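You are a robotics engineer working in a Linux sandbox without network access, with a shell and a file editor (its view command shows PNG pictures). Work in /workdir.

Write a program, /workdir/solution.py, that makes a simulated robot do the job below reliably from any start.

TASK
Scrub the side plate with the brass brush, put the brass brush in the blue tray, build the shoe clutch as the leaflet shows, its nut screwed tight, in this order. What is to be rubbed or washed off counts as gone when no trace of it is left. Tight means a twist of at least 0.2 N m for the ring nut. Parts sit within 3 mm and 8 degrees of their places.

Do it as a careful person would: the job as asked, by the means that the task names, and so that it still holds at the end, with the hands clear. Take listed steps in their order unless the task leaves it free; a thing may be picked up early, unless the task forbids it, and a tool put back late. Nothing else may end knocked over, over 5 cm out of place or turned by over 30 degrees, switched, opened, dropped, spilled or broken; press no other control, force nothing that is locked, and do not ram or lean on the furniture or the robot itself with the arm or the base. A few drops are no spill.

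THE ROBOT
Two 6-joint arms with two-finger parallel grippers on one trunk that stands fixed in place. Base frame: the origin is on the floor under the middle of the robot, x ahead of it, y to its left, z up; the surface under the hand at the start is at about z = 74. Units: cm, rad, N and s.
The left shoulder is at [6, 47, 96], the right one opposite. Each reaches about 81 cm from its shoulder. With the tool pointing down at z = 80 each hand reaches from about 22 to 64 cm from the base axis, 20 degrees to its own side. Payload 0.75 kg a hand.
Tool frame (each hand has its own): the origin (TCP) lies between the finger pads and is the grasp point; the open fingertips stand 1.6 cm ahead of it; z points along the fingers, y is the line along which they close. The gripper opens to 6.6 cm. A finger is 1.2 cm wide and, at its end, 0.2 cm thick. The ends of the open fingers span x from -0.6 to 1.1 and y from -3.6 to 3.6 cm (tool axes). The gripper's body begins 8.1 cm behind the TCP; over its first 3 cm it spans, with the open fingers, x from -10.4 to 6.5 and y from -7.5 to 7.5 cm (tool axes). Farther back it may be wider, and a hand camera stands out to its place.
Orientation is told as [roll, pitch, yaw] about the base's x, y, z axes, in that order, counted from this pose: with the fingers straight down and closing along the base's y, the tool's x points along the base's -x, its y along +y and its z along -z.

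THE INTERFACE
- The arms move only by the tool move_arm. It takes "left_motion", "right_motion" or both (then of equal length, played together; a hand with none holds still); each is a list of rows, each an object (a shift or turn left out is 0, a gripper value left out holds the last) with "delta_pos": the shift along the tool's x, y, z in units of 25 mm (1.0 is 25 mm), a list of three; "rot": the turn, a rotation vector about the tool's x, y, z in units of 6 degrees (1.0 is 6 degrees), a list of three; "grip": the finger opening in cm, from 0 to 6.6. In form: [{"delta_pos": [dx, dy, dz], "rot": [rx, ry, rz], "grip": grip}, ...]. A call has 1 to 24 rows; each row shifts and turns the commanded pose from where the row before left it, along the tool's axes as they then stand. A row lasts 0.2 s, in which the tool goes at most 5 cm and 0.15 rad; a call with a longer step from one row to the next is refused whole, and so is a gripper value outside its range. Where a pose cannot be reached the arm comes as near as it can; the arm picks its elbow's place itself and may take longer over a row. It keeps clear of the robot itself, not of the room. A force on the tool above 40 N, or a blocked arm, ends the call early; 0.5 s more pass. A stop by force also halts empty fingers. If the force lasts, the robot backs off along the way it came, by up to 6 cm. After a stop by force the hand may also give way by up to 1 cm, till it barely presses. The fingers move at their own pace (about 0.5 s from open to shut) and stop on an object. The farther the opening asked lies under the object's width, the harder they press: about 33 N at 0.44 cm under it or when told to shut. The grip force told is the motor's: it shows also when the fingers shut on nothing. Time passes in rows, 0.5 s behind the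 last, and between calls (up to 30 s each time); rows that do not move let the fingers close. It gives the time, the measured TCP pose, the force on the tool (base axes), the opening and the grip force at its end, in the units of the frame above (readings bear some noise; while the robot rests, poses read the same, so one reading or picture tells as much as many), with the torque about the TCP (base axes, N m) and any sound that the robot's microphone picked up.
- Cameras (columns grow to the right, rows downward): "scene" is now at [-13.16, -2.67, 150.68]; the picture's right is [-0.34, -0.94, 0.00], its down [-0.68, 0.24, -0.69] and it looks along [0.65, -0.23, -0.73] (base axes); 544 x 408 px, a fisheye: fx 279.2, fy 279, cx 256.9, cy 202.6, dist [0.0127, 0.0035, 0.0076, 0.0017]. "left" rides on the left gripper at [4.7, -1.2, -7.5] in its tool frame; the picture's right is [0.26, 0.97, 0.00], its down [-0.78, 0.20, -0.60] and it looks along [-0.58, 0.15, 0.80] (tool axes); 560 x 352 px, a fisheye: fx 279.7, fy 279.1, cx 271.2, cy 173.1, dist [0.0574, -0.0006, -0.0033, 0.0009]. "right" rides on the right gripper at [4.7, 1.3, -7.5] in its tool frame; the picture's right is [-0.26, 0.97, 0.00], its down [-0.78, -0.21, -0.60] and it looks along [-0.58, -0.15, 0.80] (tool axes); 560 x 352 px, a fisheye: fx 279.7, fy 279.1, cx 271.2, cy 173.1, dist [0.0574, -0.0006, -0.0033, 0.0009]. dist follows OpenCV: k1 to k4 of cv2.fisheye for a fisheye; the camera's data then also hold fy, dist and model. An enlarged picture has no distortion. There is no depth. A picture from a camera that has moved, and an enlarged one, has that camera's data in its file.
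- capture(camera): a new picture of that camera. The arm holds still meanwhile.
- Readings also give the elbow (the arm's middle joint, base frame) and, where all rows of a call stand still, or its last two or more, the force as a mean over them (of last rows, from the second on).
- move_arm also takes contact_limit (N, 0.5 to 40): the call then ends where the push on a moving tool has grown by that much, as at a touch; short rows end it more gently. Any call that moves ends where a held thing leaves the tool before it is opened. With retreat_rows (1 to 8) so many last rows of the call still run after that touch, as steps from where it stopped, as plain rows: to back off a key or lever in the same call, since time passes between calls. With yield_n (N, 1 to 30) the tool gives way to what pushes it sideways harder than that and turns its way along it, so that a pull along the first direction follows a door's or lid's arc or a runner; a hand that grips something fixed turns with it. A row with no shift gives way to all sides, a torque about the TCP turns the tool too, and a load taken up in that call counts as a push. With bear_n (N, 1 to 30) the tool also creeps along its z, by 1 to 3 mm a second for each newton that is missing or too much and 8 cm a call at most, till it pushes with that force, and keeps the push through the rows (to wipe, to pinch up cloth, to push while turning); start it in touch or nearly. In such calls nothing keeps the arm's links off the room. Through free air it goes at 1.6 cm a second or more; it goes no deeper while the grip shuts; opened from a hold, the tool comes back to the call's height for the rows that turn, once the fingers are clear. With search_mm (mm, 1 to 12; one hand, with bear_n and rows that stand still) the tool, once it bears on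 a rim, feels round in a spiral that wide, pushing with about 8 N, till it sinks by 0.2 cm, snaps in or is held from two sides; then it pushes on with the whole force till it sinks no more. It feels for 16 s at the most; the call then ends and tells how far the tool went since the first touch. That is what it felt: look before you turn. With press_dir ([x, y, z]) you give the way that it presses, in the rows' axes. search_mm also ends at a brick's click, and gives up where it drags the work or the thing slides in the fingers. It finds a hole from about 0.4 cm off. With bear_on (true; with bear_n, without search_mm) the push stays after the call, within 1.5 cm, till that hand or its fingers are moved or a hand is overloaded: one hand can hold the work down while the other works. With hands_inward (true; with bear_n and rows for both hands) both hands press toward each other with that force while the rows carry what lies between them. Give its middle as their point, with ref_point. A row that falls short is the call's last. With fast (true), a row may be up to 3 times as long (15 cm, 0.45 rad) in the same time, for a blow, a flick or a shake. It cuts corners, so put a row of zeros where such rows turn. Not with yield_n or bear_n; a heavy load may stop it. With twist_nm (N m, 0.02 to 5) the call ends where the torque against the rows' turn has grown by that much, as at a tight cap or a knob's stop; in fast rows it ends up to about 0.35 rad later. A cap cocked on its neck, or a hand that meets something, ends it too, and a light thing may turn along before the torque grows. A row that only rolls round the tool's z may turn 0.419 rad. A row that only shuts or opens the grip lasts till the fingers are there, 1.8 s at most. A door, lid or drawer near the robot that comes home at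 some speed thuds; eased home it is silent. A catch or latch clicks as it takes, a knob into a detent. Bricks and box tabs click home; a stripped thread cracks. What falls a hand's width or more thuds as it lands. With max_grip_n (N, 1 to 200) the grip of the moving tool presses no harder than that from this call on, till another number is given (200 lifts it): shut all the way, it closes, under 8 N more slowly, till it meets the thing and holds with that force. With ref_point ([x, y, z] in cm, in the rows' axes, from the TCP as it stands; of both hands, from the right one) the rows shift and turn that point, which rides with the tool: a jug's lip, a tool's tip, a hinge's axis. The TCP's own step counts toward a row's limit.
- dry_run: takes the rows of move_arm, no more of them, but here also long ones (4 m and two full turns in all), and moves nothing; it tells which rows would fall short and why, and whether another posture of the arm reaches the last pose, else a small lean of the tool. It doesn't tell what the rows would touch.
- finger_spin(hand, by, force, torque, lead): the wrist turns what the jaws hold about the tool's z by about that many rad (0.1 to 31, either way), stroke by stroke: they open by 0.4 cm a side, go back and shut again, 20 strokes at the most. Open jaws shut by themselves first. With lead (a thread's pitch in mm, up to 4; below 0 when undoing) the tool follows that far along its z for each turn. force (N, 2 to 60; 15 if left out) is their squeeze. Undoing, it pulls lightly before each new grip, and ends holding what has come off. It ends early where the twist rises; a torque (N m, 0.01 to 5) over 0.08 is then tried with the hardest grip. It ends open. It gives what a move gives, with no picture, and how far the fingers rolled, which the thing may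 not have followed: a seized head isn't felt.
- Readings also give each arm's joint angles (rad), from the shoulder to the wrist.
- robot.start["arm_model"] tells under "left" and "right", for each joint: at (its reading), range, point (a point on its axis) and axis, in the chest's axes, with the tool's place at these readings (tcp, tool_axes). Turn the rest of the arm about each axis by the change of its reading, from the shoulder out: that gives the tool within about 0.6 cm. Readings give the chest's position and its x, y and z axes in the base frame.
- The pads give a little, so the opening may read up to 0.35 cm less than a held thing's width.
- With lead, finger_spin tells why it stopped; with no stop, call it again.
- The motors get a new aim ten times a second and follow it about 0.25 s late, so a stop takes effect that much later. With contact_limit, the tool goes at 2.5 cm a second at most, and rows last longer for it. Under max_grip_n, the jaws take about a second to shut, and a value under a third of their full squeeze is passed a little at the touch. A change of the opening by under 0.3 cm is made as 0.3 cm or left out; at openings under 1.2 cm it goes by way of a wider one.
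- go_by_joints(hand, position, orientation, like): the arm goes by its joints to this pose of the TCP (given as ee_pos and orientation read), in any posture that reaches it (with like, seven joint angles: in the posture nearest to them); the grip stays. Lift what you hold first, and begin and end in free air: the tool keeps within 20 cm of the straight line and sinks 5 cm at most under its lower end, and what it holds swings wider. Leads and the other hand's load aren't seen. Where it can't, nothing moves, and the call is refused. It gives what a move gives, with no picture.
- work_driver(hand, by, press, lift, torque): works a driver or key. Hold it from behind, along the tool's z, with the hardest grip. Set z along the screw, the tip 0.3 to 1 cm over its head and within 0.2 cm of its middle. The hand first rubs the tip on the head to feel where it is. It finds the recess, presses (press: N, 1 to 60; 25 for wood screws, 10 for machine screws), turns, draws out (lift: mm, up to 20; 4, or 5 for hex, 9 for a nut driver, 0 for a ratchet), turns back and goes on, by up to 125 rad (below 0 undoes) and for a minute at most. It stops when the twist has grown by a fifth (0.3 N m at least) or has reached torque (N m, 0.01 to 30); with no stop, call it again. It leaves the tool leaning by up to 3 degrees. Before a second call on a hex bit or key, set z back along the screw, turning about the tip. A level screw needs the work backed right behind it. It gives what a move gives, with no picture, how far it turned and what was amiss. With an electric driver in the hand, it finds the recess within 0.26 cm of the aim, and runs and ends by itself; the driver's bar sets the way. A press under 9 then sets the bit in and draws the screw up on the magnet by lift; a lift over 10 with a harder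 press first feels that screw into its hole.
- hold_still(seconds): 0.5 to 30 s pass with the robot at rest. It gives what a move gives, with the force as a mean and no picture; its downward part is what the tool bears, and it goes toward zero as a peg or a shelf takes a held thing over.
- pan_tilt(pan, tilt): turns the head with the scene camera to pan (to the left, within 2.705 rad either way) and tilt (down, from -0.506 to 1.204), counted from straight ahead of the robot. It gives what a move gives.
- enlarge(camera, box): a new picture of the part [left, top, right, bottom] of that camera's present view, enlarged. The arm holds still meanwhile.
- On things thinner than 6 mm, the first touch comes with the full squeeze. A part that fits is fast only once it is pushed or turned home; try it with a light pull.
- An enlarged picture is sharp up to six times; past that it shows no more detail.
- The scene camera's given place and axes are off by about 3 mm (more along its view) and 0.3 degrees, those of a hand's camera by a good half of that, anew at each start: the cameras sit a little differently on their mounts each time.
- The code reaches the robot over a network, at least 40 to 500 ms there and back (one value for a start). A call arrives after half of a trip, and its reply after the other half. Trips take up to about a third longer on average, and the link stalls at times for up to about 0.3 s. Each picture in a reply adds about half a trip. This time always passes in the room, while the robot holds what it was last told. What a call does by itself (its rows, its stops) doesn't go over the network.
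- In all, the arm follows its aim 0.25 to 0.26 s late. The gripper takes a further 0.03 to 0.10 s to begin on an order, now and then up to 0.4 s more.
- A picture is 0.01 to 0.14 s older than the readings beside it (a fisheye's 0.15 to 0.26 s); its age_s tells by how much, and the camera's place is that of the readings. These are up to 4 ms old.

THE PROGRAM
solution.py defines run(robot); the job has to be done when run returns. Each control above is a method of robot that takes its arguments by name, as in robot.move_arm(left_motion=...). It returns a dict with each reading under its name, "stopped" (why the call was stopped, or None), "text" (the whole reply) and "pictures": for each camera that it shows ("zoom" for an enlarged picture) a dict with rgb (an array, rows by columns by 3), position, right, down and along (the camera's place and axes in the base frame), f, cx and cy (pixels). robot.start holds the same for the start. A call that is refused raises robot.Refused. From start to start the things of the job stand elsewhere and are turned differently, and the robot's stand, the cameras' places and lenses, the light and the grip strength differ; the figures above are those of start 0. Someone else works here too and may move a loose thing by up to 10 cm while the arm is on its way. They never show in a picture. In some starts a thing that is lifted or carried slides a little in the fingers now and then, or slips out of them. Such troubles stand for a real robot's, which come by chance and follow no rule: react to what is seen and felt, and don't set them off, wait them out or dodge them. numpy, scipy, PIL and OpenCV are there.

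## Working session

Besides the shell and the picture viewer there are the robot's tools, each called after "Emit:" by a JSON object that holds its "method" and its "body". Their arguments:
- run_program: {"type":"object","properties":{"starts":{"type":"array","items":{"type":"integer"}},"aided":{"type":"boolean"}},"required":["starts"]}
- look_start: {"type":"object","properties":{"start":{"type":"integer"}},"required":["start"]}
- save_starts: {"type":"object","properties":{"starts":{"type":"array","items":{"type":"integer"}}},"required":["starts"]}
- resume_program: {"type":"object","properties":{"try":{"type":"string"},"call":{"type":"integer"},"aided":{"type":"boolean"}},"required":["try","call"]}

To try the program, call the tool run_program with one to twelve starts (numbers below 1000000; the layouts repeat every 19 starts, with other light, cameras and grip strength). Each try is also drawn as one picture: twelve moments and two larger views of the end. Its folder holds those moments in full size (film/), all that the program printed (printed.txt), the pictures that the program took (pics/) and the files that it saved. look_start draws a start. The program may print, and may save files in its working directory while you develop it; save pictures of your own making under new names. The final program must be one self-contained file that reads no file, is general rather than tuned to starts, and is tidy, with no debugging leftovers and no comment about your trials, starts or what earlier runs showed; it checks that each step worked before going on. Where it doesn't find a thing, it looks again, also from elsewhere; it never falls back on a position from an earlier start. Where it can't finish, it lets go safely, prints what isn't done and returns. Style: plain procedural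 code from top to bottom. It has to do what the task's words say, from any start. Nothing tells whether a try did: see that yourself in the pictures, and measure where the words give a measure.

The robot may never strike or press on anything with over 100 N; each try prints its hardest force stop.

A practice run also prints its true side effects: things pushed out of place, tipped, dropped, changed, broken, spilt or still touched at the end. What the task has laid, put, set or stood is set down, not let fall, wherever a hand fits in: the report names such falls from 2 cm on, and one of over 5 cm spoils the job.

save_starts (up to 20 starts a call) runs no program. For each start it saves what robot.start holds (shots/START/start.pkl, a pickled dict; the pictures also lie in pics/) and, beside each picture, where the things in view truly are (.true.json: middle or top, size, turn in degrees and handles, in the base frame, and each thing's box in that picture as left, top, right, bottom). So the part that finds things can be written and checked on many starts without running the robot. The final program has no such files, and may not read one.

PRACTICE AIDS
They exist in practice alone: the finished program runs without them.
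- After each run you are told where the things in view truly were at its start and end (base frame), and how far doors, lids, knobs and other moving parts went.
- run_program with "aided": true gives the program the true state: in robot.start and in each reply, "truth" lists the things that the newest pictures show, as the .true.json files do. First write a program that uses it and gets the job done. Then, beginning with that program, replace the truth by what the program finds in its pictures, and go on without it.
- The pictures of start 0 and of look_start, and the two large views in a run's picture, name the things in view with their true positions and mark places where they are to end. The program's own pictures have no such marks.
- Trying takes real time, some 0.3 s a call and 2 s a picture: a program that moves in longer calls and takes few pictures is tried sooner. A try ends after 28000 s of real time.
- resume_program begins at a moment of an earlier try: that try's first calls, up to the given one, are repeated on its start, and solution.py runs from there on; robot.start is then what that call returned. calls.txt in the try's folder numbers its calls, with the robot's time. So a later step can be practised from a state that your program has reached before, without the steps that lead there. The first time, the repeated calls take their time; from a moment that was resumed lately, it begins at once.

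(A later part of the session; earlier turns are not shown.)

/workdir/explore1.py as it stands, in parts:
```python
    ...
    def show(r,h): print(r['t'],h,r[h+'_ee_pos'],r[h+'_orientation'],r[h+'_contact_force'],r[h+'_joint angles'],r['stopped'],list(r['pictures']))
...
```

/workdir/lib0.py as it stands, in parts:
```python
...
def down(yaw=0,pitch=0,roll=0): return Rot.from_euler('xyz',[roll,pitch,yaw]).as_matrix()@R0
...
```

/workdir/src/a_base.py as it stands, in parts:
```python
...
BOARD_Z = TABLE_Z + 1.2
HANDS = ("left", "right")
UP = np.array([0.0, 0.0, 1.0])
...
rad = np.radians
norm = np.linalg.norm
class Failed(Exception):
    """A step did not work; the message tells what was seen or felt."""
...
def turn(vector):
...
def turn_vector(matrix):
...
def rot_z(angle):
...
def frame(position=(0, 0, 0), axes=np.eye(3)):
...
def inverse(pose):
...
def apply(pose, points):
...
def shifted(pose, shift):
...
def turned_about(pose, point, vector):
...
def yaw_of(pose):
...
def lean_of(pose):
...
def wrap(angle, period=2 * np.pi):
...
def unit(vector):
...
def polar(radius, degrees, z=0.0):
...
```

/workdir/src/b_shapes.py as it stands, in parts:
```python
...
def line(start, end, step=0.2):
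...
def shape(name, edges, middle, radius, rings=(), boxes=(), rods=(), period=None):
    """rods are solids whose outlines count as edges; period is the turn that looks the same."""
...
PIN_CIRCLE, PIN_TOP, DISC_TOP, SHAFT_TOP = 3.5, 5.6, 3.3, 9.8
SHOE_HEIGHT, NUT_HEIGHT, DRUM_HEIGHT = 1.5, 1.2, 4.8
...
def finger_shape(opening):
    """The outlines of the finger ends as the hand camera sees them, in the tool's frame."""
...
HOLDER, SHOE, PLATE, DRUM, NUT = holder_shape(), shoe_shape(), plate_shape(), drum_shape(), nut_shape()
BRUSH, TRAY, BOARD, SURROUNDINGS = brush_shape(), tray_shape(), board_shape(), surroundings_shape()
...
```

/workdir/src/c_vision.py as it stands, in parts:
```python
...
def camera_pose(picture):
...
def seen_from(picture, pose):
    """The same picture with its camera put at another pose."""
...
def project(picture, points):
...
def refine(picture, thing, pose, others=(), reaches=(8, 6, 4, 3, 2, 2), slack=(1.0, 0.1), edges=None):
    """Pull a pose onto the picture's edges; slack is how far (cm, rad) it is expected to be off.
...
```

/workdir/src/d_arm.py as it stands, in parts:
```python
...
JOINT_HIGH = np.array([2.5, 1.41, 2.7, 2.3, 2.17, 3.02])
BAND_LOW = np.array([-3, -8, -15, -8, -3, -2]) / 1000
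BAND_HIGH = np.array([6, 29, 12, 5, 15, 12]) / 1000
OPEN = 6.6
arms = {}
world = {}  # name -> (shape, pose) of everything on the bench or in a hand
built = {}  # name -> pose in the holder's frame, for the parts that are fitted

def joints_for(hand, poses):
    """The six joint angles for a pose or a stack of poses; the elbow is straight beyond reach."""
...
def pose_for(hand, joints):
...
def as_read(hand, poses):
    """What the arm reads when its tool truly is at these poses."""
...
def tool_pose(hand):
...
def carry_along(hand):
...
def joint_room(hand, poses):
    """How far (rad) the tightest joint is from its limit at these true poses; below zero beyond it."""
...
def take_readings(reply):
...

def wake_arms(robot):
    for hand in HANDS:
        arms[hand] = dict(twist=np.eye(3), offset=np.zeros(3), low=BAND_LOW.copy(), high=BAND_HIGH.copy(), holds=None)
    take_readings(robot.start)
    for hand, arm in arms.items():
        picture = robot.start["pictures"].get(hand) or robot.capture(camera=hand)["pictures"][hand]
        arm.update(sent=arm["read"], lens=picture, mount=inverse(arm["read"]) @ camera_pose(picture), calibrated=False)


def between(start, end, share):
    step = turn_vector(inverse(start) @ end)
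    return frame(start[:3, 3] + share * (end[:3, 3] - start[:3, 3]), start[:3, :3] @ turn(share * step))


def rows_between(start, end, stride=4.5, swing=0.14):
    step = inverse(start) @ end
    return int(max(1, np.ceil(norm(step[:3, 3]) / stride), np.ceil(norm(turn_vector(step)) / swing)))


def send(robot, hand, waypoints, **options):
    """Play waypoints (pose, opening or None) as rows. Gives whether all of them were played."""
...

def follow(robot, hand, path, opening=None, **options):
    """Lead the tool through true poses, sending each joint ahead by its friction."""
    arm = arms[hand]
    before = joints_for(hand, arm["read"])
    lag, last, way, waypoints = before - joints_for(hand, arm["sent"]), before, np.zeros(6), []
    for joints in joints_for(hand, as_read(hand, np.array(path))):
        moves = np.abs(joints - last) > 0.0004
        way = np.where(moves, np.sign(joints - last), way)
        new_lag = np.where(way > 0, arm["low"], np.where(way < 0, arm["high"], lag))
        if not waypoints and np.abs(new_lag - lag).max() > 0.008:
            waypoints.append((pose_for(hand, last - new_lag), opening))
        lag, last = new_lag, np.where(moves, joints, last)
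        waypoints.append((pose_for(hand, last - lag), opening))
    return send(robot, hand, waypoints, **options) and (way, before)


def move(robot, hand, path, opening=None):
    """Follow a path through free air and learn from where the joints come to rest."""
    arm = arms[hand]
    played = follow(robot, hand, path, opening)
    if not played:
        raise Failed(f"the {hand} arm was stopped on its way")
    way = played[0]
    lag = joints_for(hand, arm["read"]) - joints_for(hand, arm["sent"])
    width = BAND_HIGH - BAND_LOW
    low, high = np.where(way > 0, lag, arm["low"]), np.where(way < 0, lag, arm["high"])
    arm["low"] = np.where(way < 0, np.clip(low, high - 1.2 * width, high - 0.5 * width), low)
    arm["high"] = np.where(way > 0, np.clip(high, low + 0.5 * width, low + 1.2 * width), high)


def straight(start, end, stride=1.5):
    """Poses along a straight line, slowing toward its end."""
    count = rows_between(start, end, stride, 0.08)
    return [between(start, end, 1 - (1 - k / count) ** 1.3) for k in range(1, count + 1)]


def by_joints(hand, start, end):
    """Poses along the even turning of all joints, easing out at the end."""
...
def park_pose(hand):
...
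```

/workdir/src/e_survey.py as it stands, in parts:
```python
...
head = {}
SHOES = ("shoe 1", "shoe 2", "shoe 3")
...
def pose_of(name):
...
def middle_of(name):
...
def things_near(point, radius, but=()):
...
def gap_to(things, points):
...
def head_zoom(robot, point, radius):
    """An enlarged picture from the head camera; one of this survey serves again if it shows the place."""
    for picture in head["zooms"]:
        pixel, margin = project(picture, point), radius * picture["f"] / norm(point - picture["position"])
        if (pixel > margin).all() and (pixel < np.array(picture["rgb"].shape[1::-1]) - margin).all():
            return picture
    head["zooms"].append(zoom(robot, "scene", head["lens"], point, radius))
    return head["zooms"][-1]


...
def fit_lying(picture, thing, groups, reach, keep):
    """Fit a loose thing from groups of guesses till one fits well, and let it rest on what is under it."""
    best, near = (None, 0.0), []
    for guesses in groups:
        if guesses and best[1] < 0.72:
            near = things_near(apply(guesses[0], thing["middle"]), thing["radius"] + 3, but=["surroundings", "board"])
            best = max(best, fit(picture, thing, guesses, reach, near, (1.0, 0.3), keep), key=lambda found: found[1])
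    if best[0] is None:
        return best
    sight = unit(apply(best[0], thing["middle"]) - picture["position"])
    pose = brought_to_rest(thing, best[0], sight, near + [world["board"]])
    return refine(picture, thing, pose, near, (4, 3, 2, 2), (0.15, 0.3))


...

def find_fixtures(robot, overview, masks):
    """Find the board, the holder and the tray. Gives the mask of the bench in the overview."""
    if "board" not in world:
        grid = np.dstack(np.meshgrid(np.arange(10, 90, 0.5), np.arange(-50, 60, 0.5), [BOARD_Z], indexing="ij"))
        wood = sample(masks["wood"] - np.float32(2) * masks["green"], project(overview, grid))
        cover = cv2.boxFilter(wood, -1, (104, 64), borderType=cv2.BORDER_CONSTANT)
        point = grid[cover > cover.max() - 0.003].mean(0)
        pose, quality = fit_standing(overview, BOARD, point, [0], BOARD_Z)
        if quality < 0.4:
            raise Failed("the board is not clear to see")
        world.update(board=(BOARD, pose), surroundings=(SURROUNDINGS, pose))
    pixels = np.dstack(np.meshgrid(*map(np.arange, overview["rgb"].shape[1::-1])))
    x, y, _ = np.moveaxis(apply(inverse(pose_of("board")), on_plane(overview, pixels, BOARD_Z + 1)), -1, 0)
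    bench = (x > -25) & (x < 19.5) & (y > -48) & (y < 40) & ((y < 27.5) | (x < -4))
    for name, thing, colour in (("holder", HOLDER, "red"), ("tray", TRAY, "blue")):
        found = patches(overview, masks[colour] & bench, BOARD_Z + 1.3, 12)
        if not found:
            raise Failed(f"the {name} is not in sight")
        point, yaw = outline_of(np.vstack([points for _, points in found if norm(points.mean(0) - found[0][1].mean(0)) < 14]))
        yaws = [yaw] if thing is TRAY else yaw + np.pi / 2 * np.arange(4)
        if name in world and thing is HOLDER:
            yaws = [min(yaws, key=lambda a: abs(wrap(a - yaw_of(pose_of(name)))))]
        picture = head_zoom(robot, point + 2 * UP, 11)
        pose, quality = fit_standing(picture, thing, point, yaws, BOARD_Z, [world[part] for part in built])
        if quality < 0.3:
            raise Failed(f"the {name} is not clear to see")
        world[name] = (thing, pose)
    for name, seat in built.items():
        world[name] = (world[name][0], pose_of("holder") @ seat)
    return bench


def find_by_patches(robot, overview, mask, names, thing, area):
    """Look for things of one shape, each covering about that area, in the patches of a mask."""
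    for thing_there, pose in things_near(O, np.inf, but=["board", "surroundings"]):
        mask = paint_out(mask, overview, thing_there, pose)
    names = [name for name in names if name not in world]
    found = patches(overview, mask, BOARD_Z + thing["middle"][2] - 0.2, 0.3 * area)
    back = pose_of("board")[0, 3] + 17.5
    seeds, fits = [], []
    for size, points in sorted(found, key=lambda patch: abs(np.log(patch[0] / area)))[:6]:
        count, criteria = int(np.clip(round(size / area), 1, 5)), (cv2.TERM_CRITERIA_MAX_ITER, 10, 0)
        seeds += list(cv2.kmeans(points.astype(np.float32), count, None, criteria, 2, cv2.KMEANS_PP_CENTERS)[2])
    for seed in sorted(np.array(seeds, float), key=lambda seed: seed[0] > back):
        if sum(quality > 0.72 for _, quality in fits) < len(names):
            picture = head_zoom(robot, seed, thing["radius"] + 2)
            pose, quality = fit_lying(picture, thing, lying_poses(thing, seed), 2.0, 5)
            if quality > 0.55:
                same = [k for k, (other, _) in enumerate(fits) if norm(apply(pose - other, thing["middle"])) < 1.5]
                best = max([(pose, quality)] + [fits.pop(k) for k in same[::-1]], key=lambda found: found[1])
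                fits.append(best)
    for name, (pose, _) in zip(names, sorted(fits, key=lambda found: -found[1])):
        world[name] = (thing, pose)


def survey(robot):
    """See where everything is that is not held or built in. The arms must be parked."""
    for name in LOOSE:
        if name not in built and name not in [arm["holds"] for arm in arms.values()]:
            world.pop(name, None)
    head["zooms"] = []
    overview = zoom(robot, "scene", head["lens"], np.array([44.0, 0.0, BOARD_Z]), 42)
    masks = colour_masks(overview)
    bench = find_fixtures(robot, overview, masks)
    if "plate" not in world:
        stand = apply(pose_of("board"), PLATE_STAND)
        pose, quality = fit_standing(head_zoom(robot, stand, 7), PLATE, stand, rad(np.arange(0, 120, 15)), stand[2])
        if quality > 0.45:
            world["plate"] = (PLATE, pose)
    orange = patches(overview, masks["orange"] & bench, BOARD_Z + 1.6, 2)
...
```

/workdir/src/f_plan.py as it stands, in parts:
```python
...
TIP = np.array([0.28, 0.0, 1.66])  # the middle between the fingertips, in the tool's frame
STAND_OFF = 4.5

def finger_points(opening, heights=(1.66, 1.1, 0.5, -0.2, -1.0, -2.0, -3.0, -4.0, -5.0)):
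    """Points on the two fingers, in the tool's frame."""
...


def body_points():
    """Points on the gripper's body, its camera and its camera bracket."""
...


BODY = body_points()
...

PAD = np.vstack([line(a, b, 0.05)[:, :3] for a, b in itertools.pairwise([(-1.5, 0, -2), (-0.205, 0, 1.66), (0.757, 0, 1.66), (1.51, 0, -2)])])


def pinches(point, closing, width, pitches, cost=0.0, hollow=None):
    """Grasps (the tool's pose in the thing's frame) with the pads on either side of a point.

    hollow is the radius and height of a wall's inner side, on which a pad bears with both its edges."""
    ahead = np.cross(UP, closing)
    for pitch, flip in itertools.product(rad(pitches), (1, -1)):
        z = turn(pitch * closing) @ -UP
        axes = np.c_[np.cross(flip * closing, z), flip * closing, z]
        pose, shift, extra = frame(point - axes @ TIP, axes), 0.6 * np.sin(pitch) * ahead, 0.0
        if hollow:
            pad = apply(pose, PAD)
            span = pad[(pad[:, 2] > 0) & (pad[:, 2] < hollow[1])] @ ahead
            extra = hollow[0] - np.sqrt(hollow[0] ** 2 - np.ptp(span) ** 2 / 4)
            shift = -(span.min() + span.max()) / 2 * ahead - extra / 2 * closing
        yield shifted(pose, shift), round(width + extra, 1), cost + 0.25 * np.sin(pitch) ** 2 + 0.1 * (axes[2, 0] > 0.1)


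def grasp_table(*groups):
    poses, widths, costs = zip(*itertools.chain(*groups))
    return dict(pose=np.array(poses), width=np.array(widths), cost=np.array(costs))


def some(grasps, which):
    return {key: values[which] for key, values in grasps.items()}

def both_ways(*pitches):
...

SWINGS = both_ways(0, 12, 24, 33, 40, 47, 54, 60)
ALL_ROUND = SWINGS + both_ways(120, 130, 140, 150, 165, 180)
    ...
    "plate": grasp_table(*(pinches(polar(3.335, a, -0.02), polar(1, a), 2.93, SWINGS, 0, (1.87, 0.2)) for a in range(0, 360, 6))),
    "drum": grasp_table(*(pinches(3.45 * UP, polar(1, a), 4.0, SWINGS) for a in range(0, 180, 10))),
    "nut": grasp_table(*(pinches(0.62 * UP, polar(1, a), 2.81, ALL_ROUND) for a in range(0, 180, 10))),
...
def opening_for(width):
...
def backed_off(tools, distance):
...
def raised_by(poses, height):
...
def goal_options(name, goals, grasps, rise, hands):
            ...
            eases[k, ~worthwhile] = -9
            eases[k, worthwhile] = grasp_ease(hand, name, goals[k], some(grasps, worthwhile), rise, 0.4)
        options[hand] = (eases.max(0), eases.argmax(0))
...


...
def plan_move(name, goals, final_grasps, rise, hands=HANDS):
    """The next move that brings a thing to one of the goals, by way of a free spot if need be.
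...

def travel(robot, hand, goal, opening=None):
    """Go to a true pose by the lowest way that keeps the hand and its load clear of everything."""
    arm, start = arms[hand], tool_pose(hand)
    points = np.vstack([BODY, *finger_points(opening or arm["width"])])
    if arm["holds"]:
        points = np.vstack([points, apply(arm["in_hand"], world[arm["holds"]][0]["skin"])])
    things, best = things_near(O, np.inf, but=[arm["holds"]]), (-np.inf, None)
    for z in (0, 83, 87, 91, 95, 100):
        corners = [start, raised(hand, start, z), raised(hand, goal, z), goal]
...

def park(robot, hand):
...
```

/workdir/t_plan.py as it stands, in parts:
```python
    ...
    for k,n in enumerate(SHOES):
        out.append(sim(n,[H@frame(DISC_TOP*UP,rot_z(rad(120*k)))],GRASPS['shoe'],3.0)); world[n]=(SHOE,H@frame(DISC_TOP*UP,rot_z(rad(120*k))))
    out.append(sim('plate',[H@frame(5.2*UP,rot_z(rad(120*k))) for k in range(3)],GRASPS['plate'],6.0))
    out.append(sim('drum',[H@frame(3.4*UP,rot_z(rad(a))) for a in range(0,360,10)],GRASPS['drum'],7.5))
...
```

View /workdir/v/a.png

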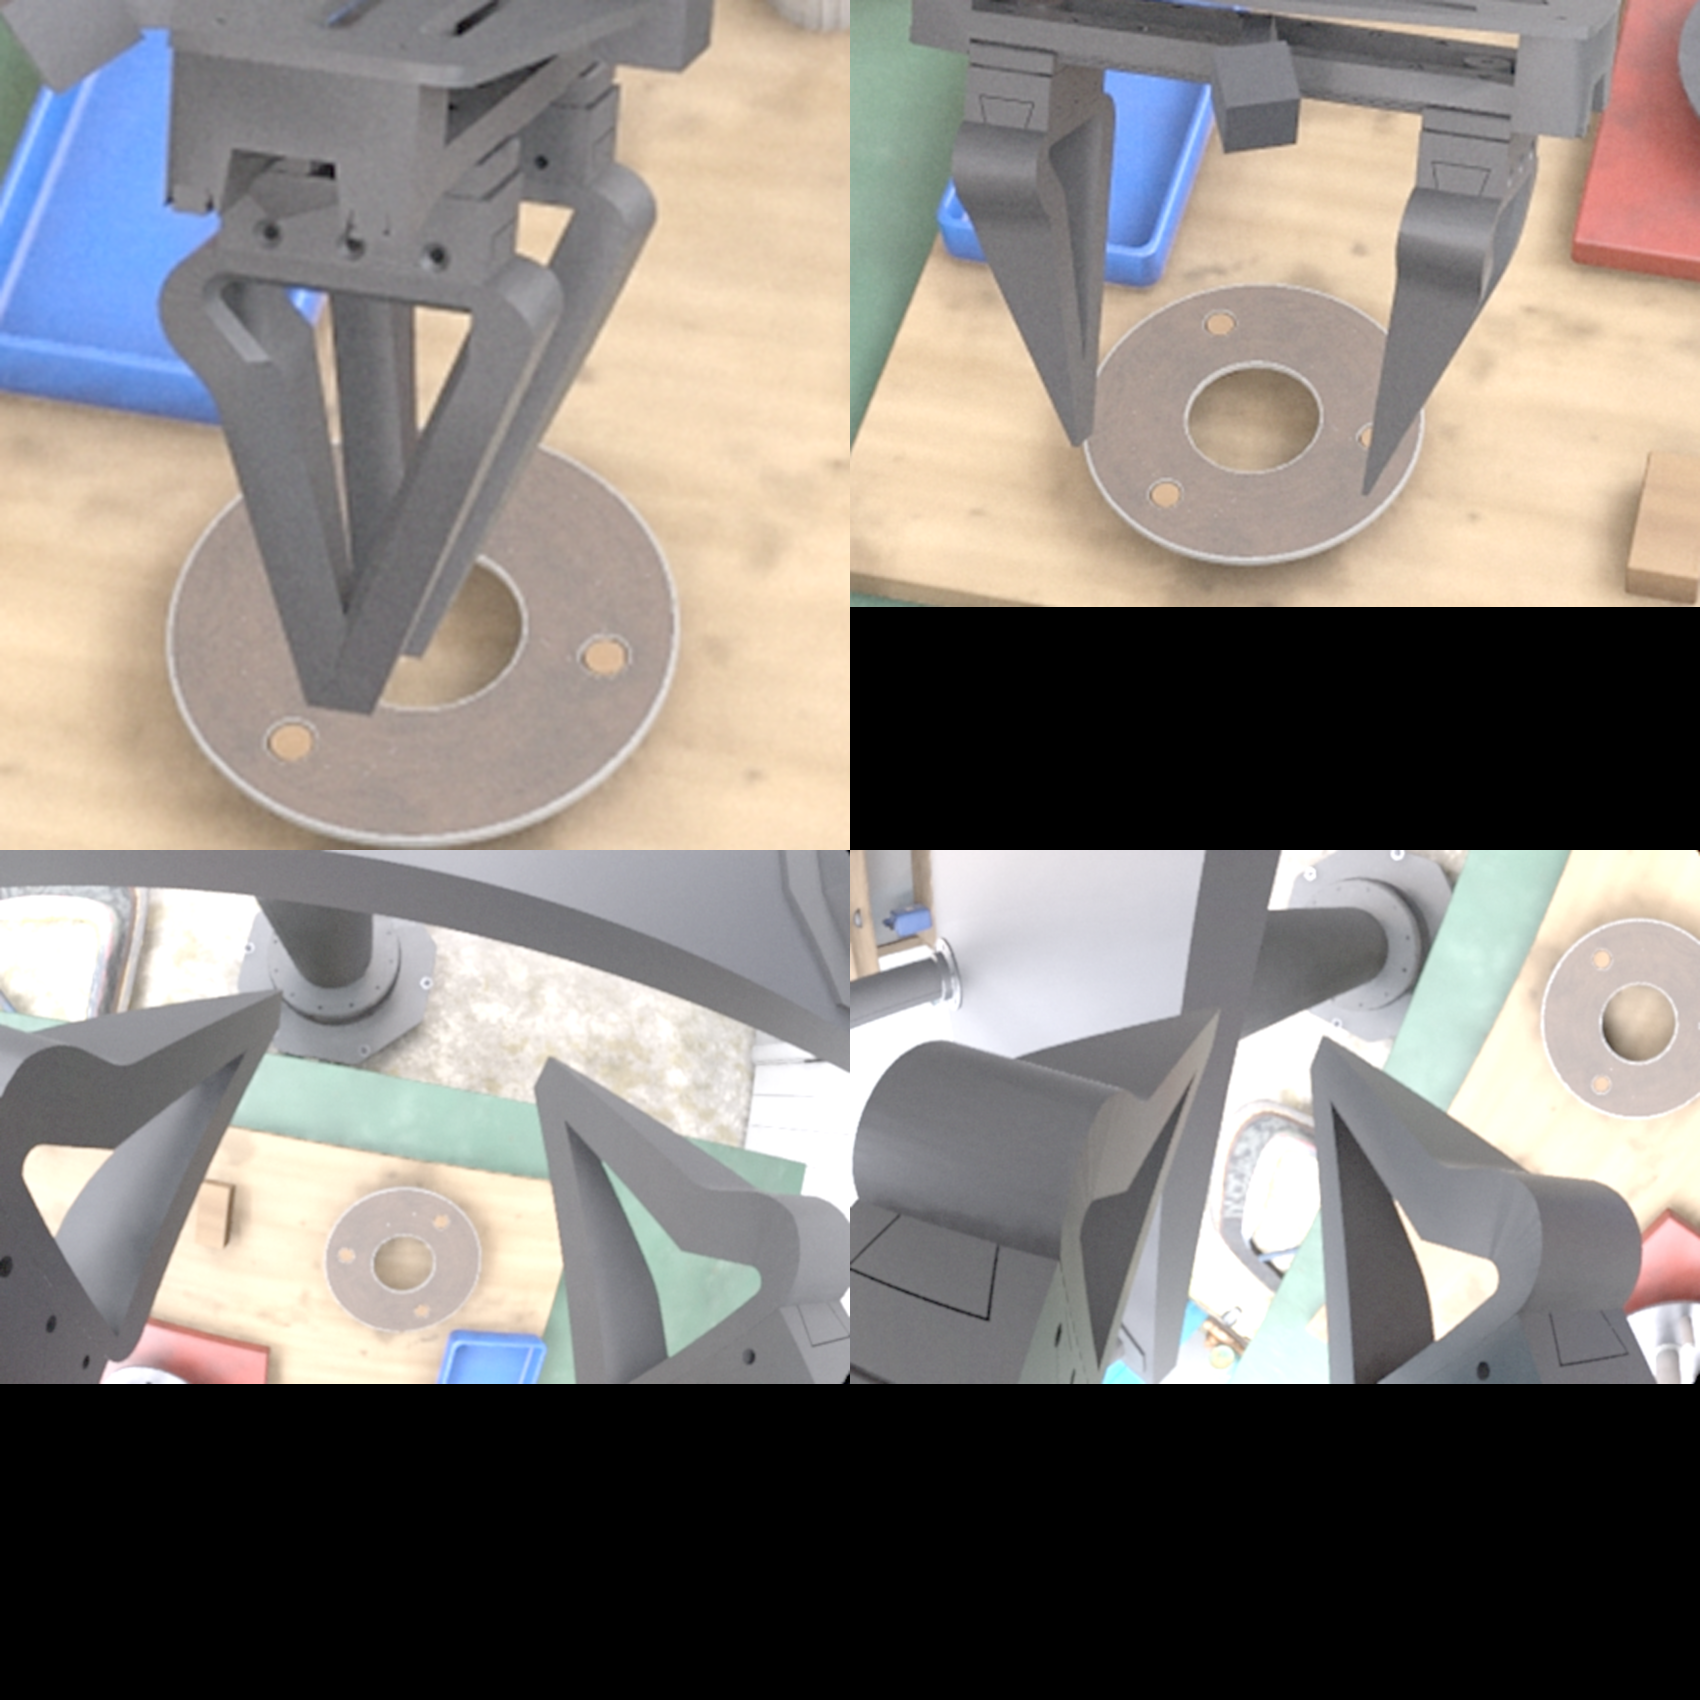

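```bash
cd /workdir && python3 - <<'E'
s=open('src/f_plan.py').read()
old=s[s.index('def finger_points'):s.index('def body_points')]
new='''def finger_points(opening):
    """Points on the two fingers, in the tool's frame."""
    points = []
    for back in (0, 0.5, 1.1, 1.8, 2.5, 3.1, 3.7, 4.3, 4.9, 5.7, 6.6):
        xs = np.linspace(-0.205 - 0.36 * back, 0.757 + 0.21 * back, 3 + int(0.7 * back))
        points += [(x, opening / 2 + min(0.29 + 0.42 * back, 2.8), TIP[2] - back) for x in xs]
        points += [(x, opening / 2 + 0.02 + 0.096 * back, TIP[2] - back) for x in xs[[0, -1]]]
    return np.array([points, np.array(points) * [1, -1, 1]])


'''
s=s.replace(old,new)
old=s[s.index('PAD = '):s.index('def grasp_table')]
new='''PAD = np.vstack([line(a, b, 0.05)[:, :3] for a, b in itertools.pairwise([(-1.5, 0, -2), (-0.205, 0, 1.66), (0.757, 0, 1.66), (1.51, 0, -2)])])


def pinches(point, closing, width, pitches, cost=0.0):
    """Grasps (the tool's pose in the thing's frame, width, cost) with the pads on either side of a point."""
    for pitch, flip in itertools.product(rad(pitches), (1, -1)):
        z = turn(pitch * closing) @ -UP
        axes = np.c_[np.cross(flip * closing, z), flip * closing, z]
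        tip = point + 0.6 * np.sin(pitch) * np.cross(UP, closing)
        yield frame(tip - axes @ TIP, axes), width, cost + 0.25 * np.sin(pitch) ** 2 + 0.1 * (axes[2, 0] > 0.1)


def wall_pinches(angle, inner, outer, top, depth, lean, cost=0.0):
    """Grasps across a curved wall, so deep below its top, with the hand leaning outward to clear the shaft.

    The inner pad bears on the wall with both its edges, so the wall centres itself on that chord."""
    outward, ahead = polar(1, angle), polar(1, angle + 90)
    for pose, _, total in pinches(O, outward, 0, SWINGS, cost):
        pad = apply(pose, PAD)
        rise = top - depth - pad[:, 2].min()
        span = pad[pad[:, 2] + rise < top] @ ahead
        chord = np.sqrt(inner ** 2 - np.ptp(span) ** 2 / 4)
        pose = shifted(pose, (chord + outer) / 2 * outward - (span.min() + span.max()) / 2 * ahead + rise * UP)
        yield turned_about(pose, polar(chord, angle, top), rad(lean) * ahead), round(outer - chord, 1), total


'''
s=s.replace(old,new)
old=s[s.index('SWINGS = '):s.index('    "drum": grasp_table')]
new='''SWINGS = both_ways(0, 12, 24, 33, 40, 47, 54)
ALL_ROUND = SWINGS + both_ways(60, 120, 130, 140, 150, 165, 180)
GRASPS = {
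    "shoe": grasp_table(*(wall_pinches(a, 2.443, 4.895, SHOE_HEIGHT, 0.75, 5, abs(a - 38) / 150) for a in range(20, 66, 9))),
    "plate": grasp_table(*(wall_pinches(a, 1.87, 4.8, 0.2, 0.45, 9) for a in range(0, 360, 6))),
'''
s=s.replace(old,new).replace("some(grasps, worthwhile), rise, 0.4)","some(grasps, worthwhile), rise, 0.15)")
open('src/f_plan.py','w').write(s)
E
sed -i 's/\[H@frame(DISC_TOP\*UP,rot_z(rad(120\*k)))\],GRASPS/[H@frame(3.9*UP,rot_z(rad(120*k)))],GRASPS/; s/H@frame(5.2\*UP/H@frame(5.3*UP/' t_plan.py; python3 t_plan.py 0 6 7 15 18 5
```

```text
0 15s shoe 1: r 0.86 p4>5 via(36,-17), l 1.29 p40>40 | shoe 2: r 1.17 p41>40 | shoe 3: r 0.91 p14>5 via(31,-14), r 1.35 p40>40 | plate: l 0.91 p41>41 | drum: r 1.36 p33>33 | nut: l 1.41 p24>24
6 11s shoe 1: r 0.19 p5>5 via(40,-16), l 0.49 p54>54 | shoe 2: r 1.32 p41>40 | shoe 3: r 1.29 p40>40 | plate: r 0.91 p41>41 | drum: r 1.38 p33>33 | nut: l 0.83 p52>54
7 15s shoe 1: r 0.84 p15f>5 via(37,-14), l 1.29 p40>40 | shoe 2: r 0.93 p33f>33f | shoe 3: r 1.29 p40>40 | plate: r 0.91 p41>41 | drum: r 1.41 p24>24 | nut: l 1.32 p45>47
15 16s shoe 1: r 0.90 p14>13 via(47,-7), l 1.35 p40>40 | shoe 2: r 0.90 p4>5 via(44,-6), l 1.35 p40>40 | shoe 3: r 0.84 p39>40 via(49,2), l 1.35 p40>40 | plate: l 0.91 p41>41 | drum: r 0.88 p40>40 via(51,-1), l 1.41 p24>24 | nut: l 1.41 p23>24
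18 9s shoe 1: r 0.90 p13>13 via(46,-7), l 1.35 p40>40 | shoe 2: r 1.35 p32>40 | shoe 3: r 1.23 p23>40 | plate: l 0.91 p41>41 | drum: r 1.29 p55>54 | nut: l 1.38 p33>33
5 19s shoe 1: r 0.86 p5>5 via(36,-17), l 1.29 p40>40 | shoe 2: r 1.23 p41>40 | shoe 3: r 0.91 p19>5 via(30,-26), r 1.35 p40>40 | plate: l 0.91 p41>41 | drum: r 1.41 p24>24 | nut: l 1.38 p31>33
```

```bash
cd /workdir && python3 - <<'E'
s=open('src/d_arm.py').read()
s=s.replace('''BAND_LOW = np.array([-3, -8, -15, -8, -3, -2]) / 1000
BAND_HIGH = np.array([6, 29, 12, 5, 15, 12]) / 1000
''','''FRICTION_BAND = np.array([9, 37, 27, 13, 18, 14]) / 1000
''')
s=s.replace('''built = {}  # name -> pose in the holder's frame, for the parts that are fitted''','''built = {}  # name -> (shape, pose in the holder's frame) of the parts that are fitted''')
old=s[s.index('def wake_arms'):s.index('def between')]
new='''def wake_arms(robot):
    for hand in HANDS:
        arms[hand] = dict(twist=np.eye(3), offset=np.zeros(3), holds=None, calibration=0.5,
                          band=FRICTION_BAND, way=np.ones(6), lag=-FRICTION_BAND / 3)
    take_readings(robot.start)
    for hand, arm in arms.items():
        picture = robot.start["pictures"].get(hand) or robot.capture(camera=hand)["pictures"][hand]
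        arm.update(sent=arm["read"], lens=picture, mount=inverse(arm["read"]) @ camera_pose(picture))
        calibrate_camera(hand, picture)


def calibrate_camera(hand, picture):
    """Place a hand's camera on its mount by the fingers that it shows."""
    arm = arms[hand]
    pose, quality = refine(picture, finger_shape(arm["width"]), arm["read"], (), (8, 6, 5, 4, 3, 2, 2), (0.3, 0.0003))
    if quality > arm["calibration"]:
        arm.update(mount=inverse(pose) @ camera_pose(picture), calibration=quality)


'''
s=s.replace(old,new)
old=s[s.index('def follow('):s.index('def straight')]
new='''def follow(robot, hand, path, opening=None, **options):
    """Lead the tool through true poses, sending each joint ahead by its friction. Gives whether it got there."""
    arm, waypoints = arms[hand], []
    last = joints_for(hand, arm["read"])
    lag = last - joints_for(hand, arm["sent"])
    for joints in joints_for(hand, as_read(hand, np.array(path))):
        moves = np.abs(joints - last) > 0.0004
        way = np.where(moves, np.sign(joints - last), arm["way"])
        arm.update(lag=arm["lag"] - (way != arm["way"]) * way * arm["band"], way=way)
        new_lag = np.where(moves, arm["lag"], lag)
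        if not waypoints and np.abs(new_lag - lag).max() > 0.008:
            waypoints.append((pose_for(hand, last - new_lag), opening))
        lag, last = new_lag, np.where(moves, joints, last)
        waypoints.append((pose_for(hand, last - lag), opening))
    return send(robot, hand, waypoints, **options)


def move(robot, hand, path, opening=None):
    """Follow a path through free air, and learn the friction from where the joints come to rest."""
    arm = arms[hand]
    way, lag, start = arm["way"], arm["lag"], joints_for(hand, arm["read"])
    if not follow(robot, hand, path, opening):
        raise Failed(f"the {hand} arm was stopped on its way, or lost its load")
    end = joints_for(hand, arm["read"])
    arm["lag"] = end - joints_for(hand, arm["sent"])
    turned_back = (way != arm["way"]) & (np.abs(end - start) > 0.001) & (np.abs(end - start).max() < 0.15)
    seen = np.clip(np.abs(arm["lag"] - lag), 0.5 * FRICTION_BAND, 1.5 * FRICTION_BAND)
    arm["band"] = np.where(turned_back, 0.6 * arm["band"] + 0.4 * seen, arm["band"])


def set_grip(robot, hand, opening):
    send(robot, hand, [(arms[hand]["sent"], opening)])


'''
s=s.replace(old,new)
open('src/d_arm.py','w').write(s)

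s=open('src/e_survey.py').read()
s=s.replace('''(("holder", HOLDER, "red"), ("tray", TRAY, "blue"))''','''(("holder", assembly_shape(), "red"), ("tray", TRAY, "blue"))''')
s=s.replace('''if name in world and thing is HOLDER:''','''if name in world:''')
s=s.replace('''yaws, BOARD_Z, [world[part] for part in built])''','''yaws, BOARD_Z)''')
s=s.replace('''    for name, seat in built.items():
        world[name] = (world[name][0], pose_of("holder") @ seat)
''','')
s=s.replace('''    names = [name for name in names if name not in world]
''','''    names = [name for name in names if name not in world and name not in built]
''')
s=s.replace('''        if name not in built and name not in [arm["holds"] for arm in arms.values()]:''','''        if name not in [arm["holds"] for arm in arms.values()]:''')
s=s.replace('''    if "plate" not in world:''','''    if "plate" not in world and "plate" not in built:''')
s=s.replace('''def find_fixtures(''','''def assembly_shape():
    """The holder with the parts that are built onto it, as one shape."""
    edges, rings, rods = [HOLDER["edges"]], HOLDER["rings"][:2], list(HOLDER["rods"])
    for part, seat in built.values():
        angle, z = np.degrees(yaw_of(seat)), seat[2, 3]
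        edges.append(np.c_[apply(seat, part["edges"][:, :3]), part["edges"][:, 3:] @ seat[:3, :3].T])
        (rods if part["rods"] else rings).extend(tuple(np.add(ring, (0, 0, 0, 0, angle, angle, z, z))) for ring in part["rings"])
    return shape("holder", edges, HOLDER["middle"], HOLDER["radius"], rings, HOLDER["boxes"], rods)


def find_fixtures(''')
open('src/e_survey.py','w').write(s)

s=open('src/f_plan.py').read()
s=s.replace('''    arm, start = arms[hand], tool_pose(hand)
    points = np.vstack([BODY, *finger_points(opening or arm["width"])])
    if arm["holds"]:
        points = np.vstack([points, apply(arm["in_hand"], world[arm["holds"]][0]["skin"])])
    things, best = things_near(O, np.inf, but=[arm["holds"]]), (-np.inf, None)
''','''    start, points = tool_pose(hand), hand_points(hand, opening)
    things, best = things_near(O, np.inf, but=[arms[hand]["holds"]]), (-np.inf, None)
''')
s=s.replace('''def travel(''','''def hand_points(hand, opening=None):
    """Points on the hand and on its load, in the tool's frame."""
    arm = arms[hand]
    load = [apply(arm["in_hand"], world[arm["holds"]][0]["skin"])] if arm["holds"] else []
    return np.vstack([BODY, *finger_points(opening or arm["width"]), *load])


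def travel(''')
open('src/f_plan.py','w').write(s.rstrip()+'\n\n\n')
E
cat > src/g_hands.py <<'E'
# ---------------------------------------------------------------- looking, taking and putting down

def hand_mask(picture, clouds):
    mask = np.zeros(picture["rgb"].shape[:2], np.uint8)
    for points in clouds:
        cv2.fillConvexPoly(mask, cv2.convexHull(np.round(project(picture, points)).astype(np.int32)), 1)
    return cv2.dilate(mask, np.ones((9, 9)))


def hand_picture(robot, hand, point, radius):
    arm, tool = arms[hand], tool_pose(hand)
    picture = zoom(robot, hand, seen_from(arm["lens"], tool @ arm["mount"]), point, radius)
    picture["mask"] = hand_mask(picture, apply(tool, finger_points(arm["width"])))
    return picture


def near_guesses(picture, thing, pose, reach):
    sight = unit(apply(pose, thing["middle"]) - picture["position"])
    return [shifted(pose, share * reach * sight) for share in ((-0.5, 0, 0.5) if reach > 1 else (0,))]


def see_thing(picture, name, reach):
    """Where a thing that lies within reach of its expected place appears in a hand's picture."""
    thing, pose = world[name]
    others = things_near(middle_of(name), thing["radius"], but=[name, "board", "surroundings"])
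    pose, quality = fit(picture, thing, near_guesses(picture, thing, pose, reach), reach, others, (1.0, 0.1))
    if quality < 0.35:
        raise Failed(f"the {name} is not where it was seen")
    return pose


def see_load(picture, hand):
    """Find how the held thing lies in the hand; it may have slid, or swung about the pads."""
    arm = arms[hand]
    thing, view = world[arm["holds"]][0], seen_from(picture, arm["mount"])
    slack = (0.4, 0.2, 0.4, 0.1, 0.25, 0.15)
    best = fit(view, thing, [arm["in_hand"]], 0.4, (), slack)
    if best[1] < 0.6:
        guesses = [turned_about(arm["in_hand"], TIP, rad([0, swing, spin])) for swing in range(-36, 37, 9) for spin in (-10, 0, 10)]
        best = max(best, fit(view, thing, guesses, 1.0, (), slack, 5), key=lambda found: found[1])
    if best[1] < 0.35:
        raise Failed(f"the {arm['holds']} is not seen in the {hand} hand")
    arm["in_hand"] = best[0]
    carry_along(hand)


def look_at_load(robot, hand):
    name = arms[hand]["holds"]
    point = (middle_of(name) + apply(tool_pose(hand), TIP)) / 2
    see_load(hand_picture(robot, hand, point, world[name][0]["radius"] + 1.5), hand)


def look_at(robot, hand, fixture, reach=0.4):
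    """Find where the hand truly is by a thing that stands still, and how its load lies in it."""
    load = arms[hand]["holds"]
    picture = hand_picture(robot, hand, (middle_of(fixture) + middle_of(load or fixture)) / 2, 9)
    if load:
        see_load(picture, hand)
    correct_hand(hand, pose_of(fixture) @ inverse(see_thing(picture, fixture, reach)) @ tool_pose(hand))


def viewpoint(hand, tool):
    """A pose drawn back along the camera's line of sight till the hand and its load are well clear."""
    away, points = unit(0.35 * UP - (tool @ arms[hand]["mount"])[:3, 2]), hand_points(hand)
    things = things_near(tool[:3, 3], 25, but=[arms[hand]["holds"]])
    poses = [shifted(tool, distance * away) for distance in range(3, 13)]
    return next((pose for pose in poses if gap_to(things, apply(pose, points)).min() > 2), poses[-1])


def go(robot, hand, tool, opening=None):
    move(robot, hand, straight(tool_pose(hand), tool), opening)


def take(robot, hand, name, grasp, rise=2.0):
    """Take a thing by sight and lift it."""
    arm, thing = arms[hand], world[name][0]
    travel(robot, hand, backed_off(pose_of(name) @ grasp["pose"], STAND_OFF), opening_for(grasp["width"]))
    for reach, distance in ((2.5, 2.2), (0.7, 0.0)):
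        point = (middle_of(name) + apply(pose_of(name) @ grasp["pose"], TIP)) / 2
        world[name] = (thing, see_thing(hand_picture(robot, hand, point, thing["radius"] + reach + 1), name, reach))
        go(robot, hand, backed_off(pose_of(name) @ grasp["pose"], distance))
    tool = pose_of(name) @ grasp["pose"]
    if norm(tool_pose(hand)[:3, 3] - tool[:3, 3]) > 0.2:
        follow(robot, hand, [tool])
    set_grip(robot, hand, 0)
    if not -0.7 < arm["width"] - grasp["width"] < 0.4:
        raise Failed(f"the fingers shut to {arm['width']:.1f} cm on the {name}")
    arm.update(holds=name, in_hand=inverse(grasp["pose"]))
    go(robot, hand, raised_by(tool_pose(hand), rise))
    look_at_load(robot, hand)


def let_go(robot, hand, play=1.4):
    """Open the fingers by so much and draw them back."""
    arm = arms[hand]
    arm["holds"] = None
    set_grip(robot, hand, arm["width"] + play)
    follow(robot, hand, straight(tool_pose(hand), raised_by(backed_off(tool_pose(hand), 3.5), 0.5)))


def put_down(robot, hand, pose):
    """Set the load down in a pose; the arm is soft, so it may aim a little too low."""
    arm = arms[hand]
    travel(robot, hand, raised_by(pose, 2.5) @ inverse(arm["in_hand"]))
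    look_at_load(robot, hand)
    go(robot, hand, raised_by(pose, 1.2) @ inverse(arm["in_hand"]))
    follow(robot, hand, straight(tool_pose(hand), raised_by(pose, -0.3) @ inverse(arm["in_hand"]), 0.5))
    world[arm["holds"]] = (world[arm["holds"]][0], pose)
    let_go(robot, hand)


def use_hand(robot, hand):
    park(robot, HANDS[hand == "left"])


def fetch(robot, name, goals, grasps, rise, hands=HANDS):
    """Get a thing into a hand that can bring it to one of the goals. Gives that hand and goal."""
    for _ in range(3):
        _, hand, grasp, pose, is_goal = plan_move(name, goals, grasps, rise, hands)
        use_hand(robot, hand)
        take(robot, hand, name, grasp)
        if is_goal:
            return hand, pose
        put_down(robot, hand, pose)
    raise Failed(f"the {name} was set down and taken again to no avail")


E
cat > src/i_build.py <<'E'
# ---------------------------------------------------------------- building the clutch

PLATE_SEAT, DRUM_SEAT = DISC_TOP + SHOE_HEIGHT, 3.4
HOLES = {"shoe": [polar(PIN_CIRCLE, 0), polar(PIN_CIRCLE, 72)], "plate": [polar(PIN_CIRCLE, a) for a in (0, 120, 240)],
         "drum": [O], "nut": [O]}


def on_holder(z, degrees=0.0):
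    return pose_of("holder") @ frame(z * UP, rot_z(rad(degrees)))


def at_height(goal, z):
    return raised_by(goal, pose_of("holder")[2, 3] + z - goal[2, 3])


def misfit(name, goal):
    """How far beside and how far above their places the holes of a part are, at the worst."""
    holes = HOLES[world[name][0]["name"]]
    error = apply(pose_of(name), holes) - apply(goal, holes)
    return norm(error[:, :2], axis=1).max(), error[:, 2].max()


def load_to(hand, pose):
    """The tool pose that brings the load to a pose, if the arm can get there."""
    tool = pose @ inverse(arms[hand]["in_hand"])
    if joint_room(hand, tool) < -0.1:
        raise Failed(f"the {arms[hand]['holds']} lies so in the hand that its place is out of reach")
    return tool


def hover(robot, hand, goal, look, tolerance, tries=6):
    """Bring the load to a pose in free air, correcting by sight till its holes are in line."""
    for _ in range(tries):
        go(robot, hand, load_to(hand, goal))
        look()
        if misfit(arms[hand]["holds"], goal)[0] < tolerance:
            break


def sink(robot, hand, goal, look):
    """Lower the load onto what it hovers over. Gives whether it went down."""
    for extra in (0.0, 0.3):
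        follow(robot, hand, straight(tool_pose(hand), load_to(hand, raised_by(goal, -extra)), 0.35))
        look()
        if misfit(arms[hand]["holds"], goal)[1] < 0.3:
            return True
    return False


def slip_over(robot, hand, goal, top, depth, look, tolerance=0.06):
    """Bring the holes of the load over pins that end at height top, and so deep onto them."""
    for _ in range(4):
        hover(robot, hand, at_height(goal, top + 0.3), look, tolerance)
        if sink(robot, hand, at_height(goal, top - depth), look):
            return
    raise Failed(f"the {arms[hand]['holds']} does not go on")


def approach_holder(robot, hand, goal):
    travel(robot, hand, viewpoint(hand, load_to(hand, goal)))
    look_at(robot, hand, "holder", 2.5)
    travel(robot, hand, load_to(hand, goal))
    look_at(robot, hand, "holder", 0.8)


def build_in(name, seat):
    built[name] = (world.pop(name)[0], inverse(pose_of("holder")) @ seat)
    world["holder"] = (assembly_shape(), pose_of("holder"))


def check_seat(robot, hand, name, seat):
    world[name] = (world[name][0], seat)
    picture = hand_picture(robot, hand, middle_of("holder"), 7)
    holder = see_thing(picture, "holder", 0.8)
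    picture = seen_from(picture, pose_of("holder") @ inverse(holder) @ camera_pose(picture))
    world[name] = (world[name][0], see_thing(picture, name, 0.8))
    beside, above = misfit(name, seat)
    if beside > 0.2 or above > 0.2:
        raise Failed(f"the {name} lies {beside:.1f} cm beside and {above:.1f} cm above its seat")
    build_in(name, seat)


def fit_shoe(robot):
    taken = [yaw_of(seat) for _, seat in built.values()]
    goals = [on_holder(DISC_TOP + 0.6, a) for a in (0, 120, 240) if all(abs(wrap(rad(a) - b)) > 1 for b in taken)]
    name = next((name for name in SHOES if name in world), None)
    if not name:
        raise Failed("no loose shoe is in sight")
    hand, goal = fetch(robot, name, goals, GRASPS["shoe"], 3.0)

    def look():
        look_at(robot, hand, "holder")

    approach_holder(robot, hand, at_height(goal, PIN_TOP + 1.3))
    slip_over(robot, hand, goal, PIN_TOP, 0.7, look)
    if not any(sink(robot, hand, goal, look) for _ in range(2)):
        raise Failed(f"the {name} does not go on its second pin")
    let_go(robot, hand, 0.7)
    check_seat(robot, hand, name, at_height(goal, DISC_TOP))


def fit_plate(robot):
    hand, goal = fetch(robot, "plate", [on_holder(PIN_TOP - 0.35, a) for a in (0, 120, 240)], GRASPS["plate"], 6.0)

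    def look():
        look_at(robot, hand, "holder")

    approach_holder(robot, hand, at_height(goal, SHAFT_TOP + 1.0))
    hover(robot, hand, at_height(goal, SHAFT_TOP + 0.5), look, 0.3)
    hover(robot, hand, at_height(goal, PIN_TOP + 1.3), look, 0.3, 1)
    slip_over(robot, hand, goal, PIN_TOP, 0.55, look)
    let_go(robot, hand, 0.7)
    check_seat(robot, hand, "plate", at_height(goal, PLATE_SEAT))


E
cat > src/h_scrub.py <<'E'
# ---------------------------------------------------------------- scrubbing

BRISTLES = np.array([6.35, 0.0, 0.0])
HEAD_GRASPS = grasp_table(pinches(BRISTLES + 1.2 * UP, polar(1, 90), 1.3, both_ways(0, 12, 24)))
HEAD_GRASPS["cost"] = 2 * HEAD_GRASPS["cost"] + 0.3 * (HEAD_GRASPS["pose"][:, 0, 0] < 0)


def brush_on_plate(radius, yaw, aside=0.0, rise=0.0):
    """The brush flat on the plate and in line with its centre, the bristles so far beyond that."""
    axes = rot_z(rad(yaw))
    return frame(pose_of("plate")[:3, 3] + axes @ ([radius, aside, 0.2 + rise] - BRISTLES), axes)


E
cat > log_tail.py <<'E'
# ---- development only
import pickle, time as _time, os as _os
_LOG = open("log.txt", "w"); _N = [0, 0.0]
np.set_printoptions(precision=2, suppress=True, linewidth=200)
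def say(*a):
    print(f"[{_N[0]} {_N[1]:.0f}]", *a, file=_LOG, flush=True)
class Spy:
    def __init__(s, r): s.r = r; s.start = r.start; s.Refused = r.Refused; s.last = r.start
    def __getattr__(s, n):
        def call(**k):
            rep = getattr(s.r, n)(**k); _N[0] += 1; _N[1] = rep.get("t", _N[1])
            if "left_ee_pos" in rep: s.last = rep
            odd = [l for l in rep["text"].split("\n") if not l.startswith(("left_", "right_", "t:", "chest", "head pan", "truth")) and n not in ("enlarge", "capture")]
            if rep.get("stopped") or odd: say("  !", n, rep.get("stopped"), " | ".join(odd)[:400])
            return rep
        return call
def _state(): return dict(arms={h: {k: v for k, v in a.items() if k != "lens"} for h, a in arms.items()}, world={n: (t["name"], p) for n, (t, p) in world.items()}, built={n: (t["name"], p) for n, (t, p) in built.items()})
_zoom = zoom
def zoom(robot, camera, lens, point, radius):
    p = _zoom(robot, camera, lens, point, radius); p["n"] = _N[0]
    q = {k: v for k, v in p.items() if k != "rgb"}; q["jpg"] = cv2.imencode(".jpg", p["rgb"], [1, 97])[1]
    with open("looks.pkl", "ab") as f: pickle.dump(dict(n=_N[0], camera=camera, pic=q, state=_state()), f)
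    return p
_fit = fit
def fit(picture, thing, guesses, reach, *a, **k):
    pose, q = _fit(picture, thing, guesses, reach, *a, **k)
    g = min(guesses, key=lambda g: norm(g - pose))
    if "mask" in picture: say("    fit", thing["name"], f"q{q:.2f}", "d", apply(pose, thing["middle"]) - apply(g, thing["middle"]), "r", np.degrees(turn_vector(pose @ inverse(g))).round(1), len(guesses))
    with open("looks.pkl", "ab") as f: pickle.dump(dict(fit=picture.get("n"), name=thing["name"], pose=inverse(camera_pose(picture)) @ pose, q=q), f)
    return pose, q
_follow = follow
def follow(robot, hand, path, opening=None, **o):
    a = arms[hand]; w0 = a["way"].copy(); s = tool_pose(hand); ok = _follow(robot, hand, path, opening, **o); T = tool_pose(hand)
    dq = (joints_for(hand, a["read"]) - joints_for(hand, as_read(hand, path[-1]))) * 1000
    say("  move", hand[0], len(path), "to", path[-1][:3, 3], "by", path[-1][:3, 3] - s[:3, 3], "err", T[:3, 3] - path[-1][:3, 3], "dq", " ".join(f"{d:.0f}{'*' if x != y else ''}" for d, x, y in zip(dq, w0, a["way"])), "F", np.round(robot.last[hand + "_contact_force"]), f"w{a['width']:.2f}", "" if ok else "STOP")
    return ok
def _traced(name, show=None):
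    f = globals()[name]
    def g(*a, **k):
        say(name, *[x for x in a if isinstance(x, (str, float, int))]); t = _time.process_time()
        try: r = f(*a, **k)
        except Failed as e: say(name, "FAILED", e); raise
        if show: say("   ->", name, show(a, r), f"cpu{_time.process_time() - t:.1f}")
        return r
    globals()[name] = g
def _pit(T): return f"p{np.degrees(np.arccos(-T[2, 2])):.0f}{'f' if T[2, 0] > .1 else ''}"
_traced("plan_move", lambda a, r: f"{r[1]} merit {r[0]:.2f} {_pit(pose_of(a[0]) @ r[2]['pose'])}>{_pit(r[3] @ r[2]['pose'])} to {r[3][:3, 3]} yaw {np.degrees(yaw_of(r[3])):.0f} goal {r[4]}")
_traced("survey", lambda a, r: {n: (middle_of(n).round(1).tolist(), round(np.degrees(lean_of(pose_of(n))))) for n in world if n not in ("surroundings",)})
_traced("take", lambda a, r: f"w {arms[a[1]]['width']} of {a[3]['width']} in hand d {apply(arms[a[1]]['in_hand'] @ a[3]['pose'], TIP) - TIP} r {np.degrees(turn_vector(arms[a[1]]['in_hand'] @ a[3]['pose'])).round(1)}")
for _n in ("put_down", "let_go", "park", "check_seat", "slip_over", "sink", "approach_holder"): _traced(_n)
_correct = correct_hand
def correct_hand(hand, T):
    _correct(hand, T); a = arms[hand]; say("    hand", hand[0], "off", a["offset"], "twist", np.degrees(turn_vector(a["twist"])).round(1), "band", (a["band"] * 1000).round())
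_misfit = misfit
def misfit(name, goal):
    r = _misfit(name, goal); holes = HOLES[world[name][0]["name"]]
    say("    misfit", f"z{goal[2, 3] - BOARD_Z:.2f}", *(apply(pose_of(name), holes) - apply(goal, holes)), "r", np.degrees(turn_vector(pose_of(name) @ inverse(goal))).round(1))
    return r
E
cat > src/y_main.py <<'E'
# ---------------------------------------------------------------- the job

def get_ready(robot):
    wake_arms(robot)
    for hand in HANDS:
        move(robot, hand, by_joints(hand, tool_pose(hand), park_pose(hand)), OPEN)
        if arms[hand]["calibration"] < 0.8:
            calibrate_camera(hand, robot.capture(camera=hand)["pictures"][hand])
    robot.pan_tilt(pan=0.03, tilt=0.9)
    head["lens"] = robot.capture(camera="scene")["pictures"]["scene"]


def clear_view(robot):
    for hand in HANDS:
        park(robot, hand)
    survey(robot)


E
cat explore4.py | head -30; cat runs/005_start7/printed.txt | tail -5
```

```text
import pickle
def run(robot):
    log=[]; wake_arms(robot)
    for hand in HANDS: move(robot,hand,by_joints(hand,tool_pose(hand),park_pose(hand)))
    robot.pan_tilt(pan=0.03,tilt=0.9)
    head['lens']=robot.capture(camera='scene')['pictures']['scene']
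    log.append(head['lens']); log.append(zoom(robot,'scene',head['lens'],np.array([44,0,BOARD_Z]),42))
    for x,y in itertools.product((34,56),(-26,-6,14,30)): log.append(zoom(robot,'scene',head['lens'],np.array([x,y,BOARD_Z]),22))
    pickle.dump(log,open('log.pkl','wb'))
[45.38, -6.92, 77.39] [-12.1, -12.0, 4.6]
[45.44, -6.91, 77.36] [-22.3, -21.5, 11.8]
!! [] stopped in row 2 (right hand): the force on the tool passed its limit at 40 N (the readings are from after the stop); the commanded pose is now the measured one
[45.4, -6.47, 77.19] [7.2, 6.6, -3.1]
[45.69, -6.76, 77.33] [-12.5, -11.4, 2.2]
```

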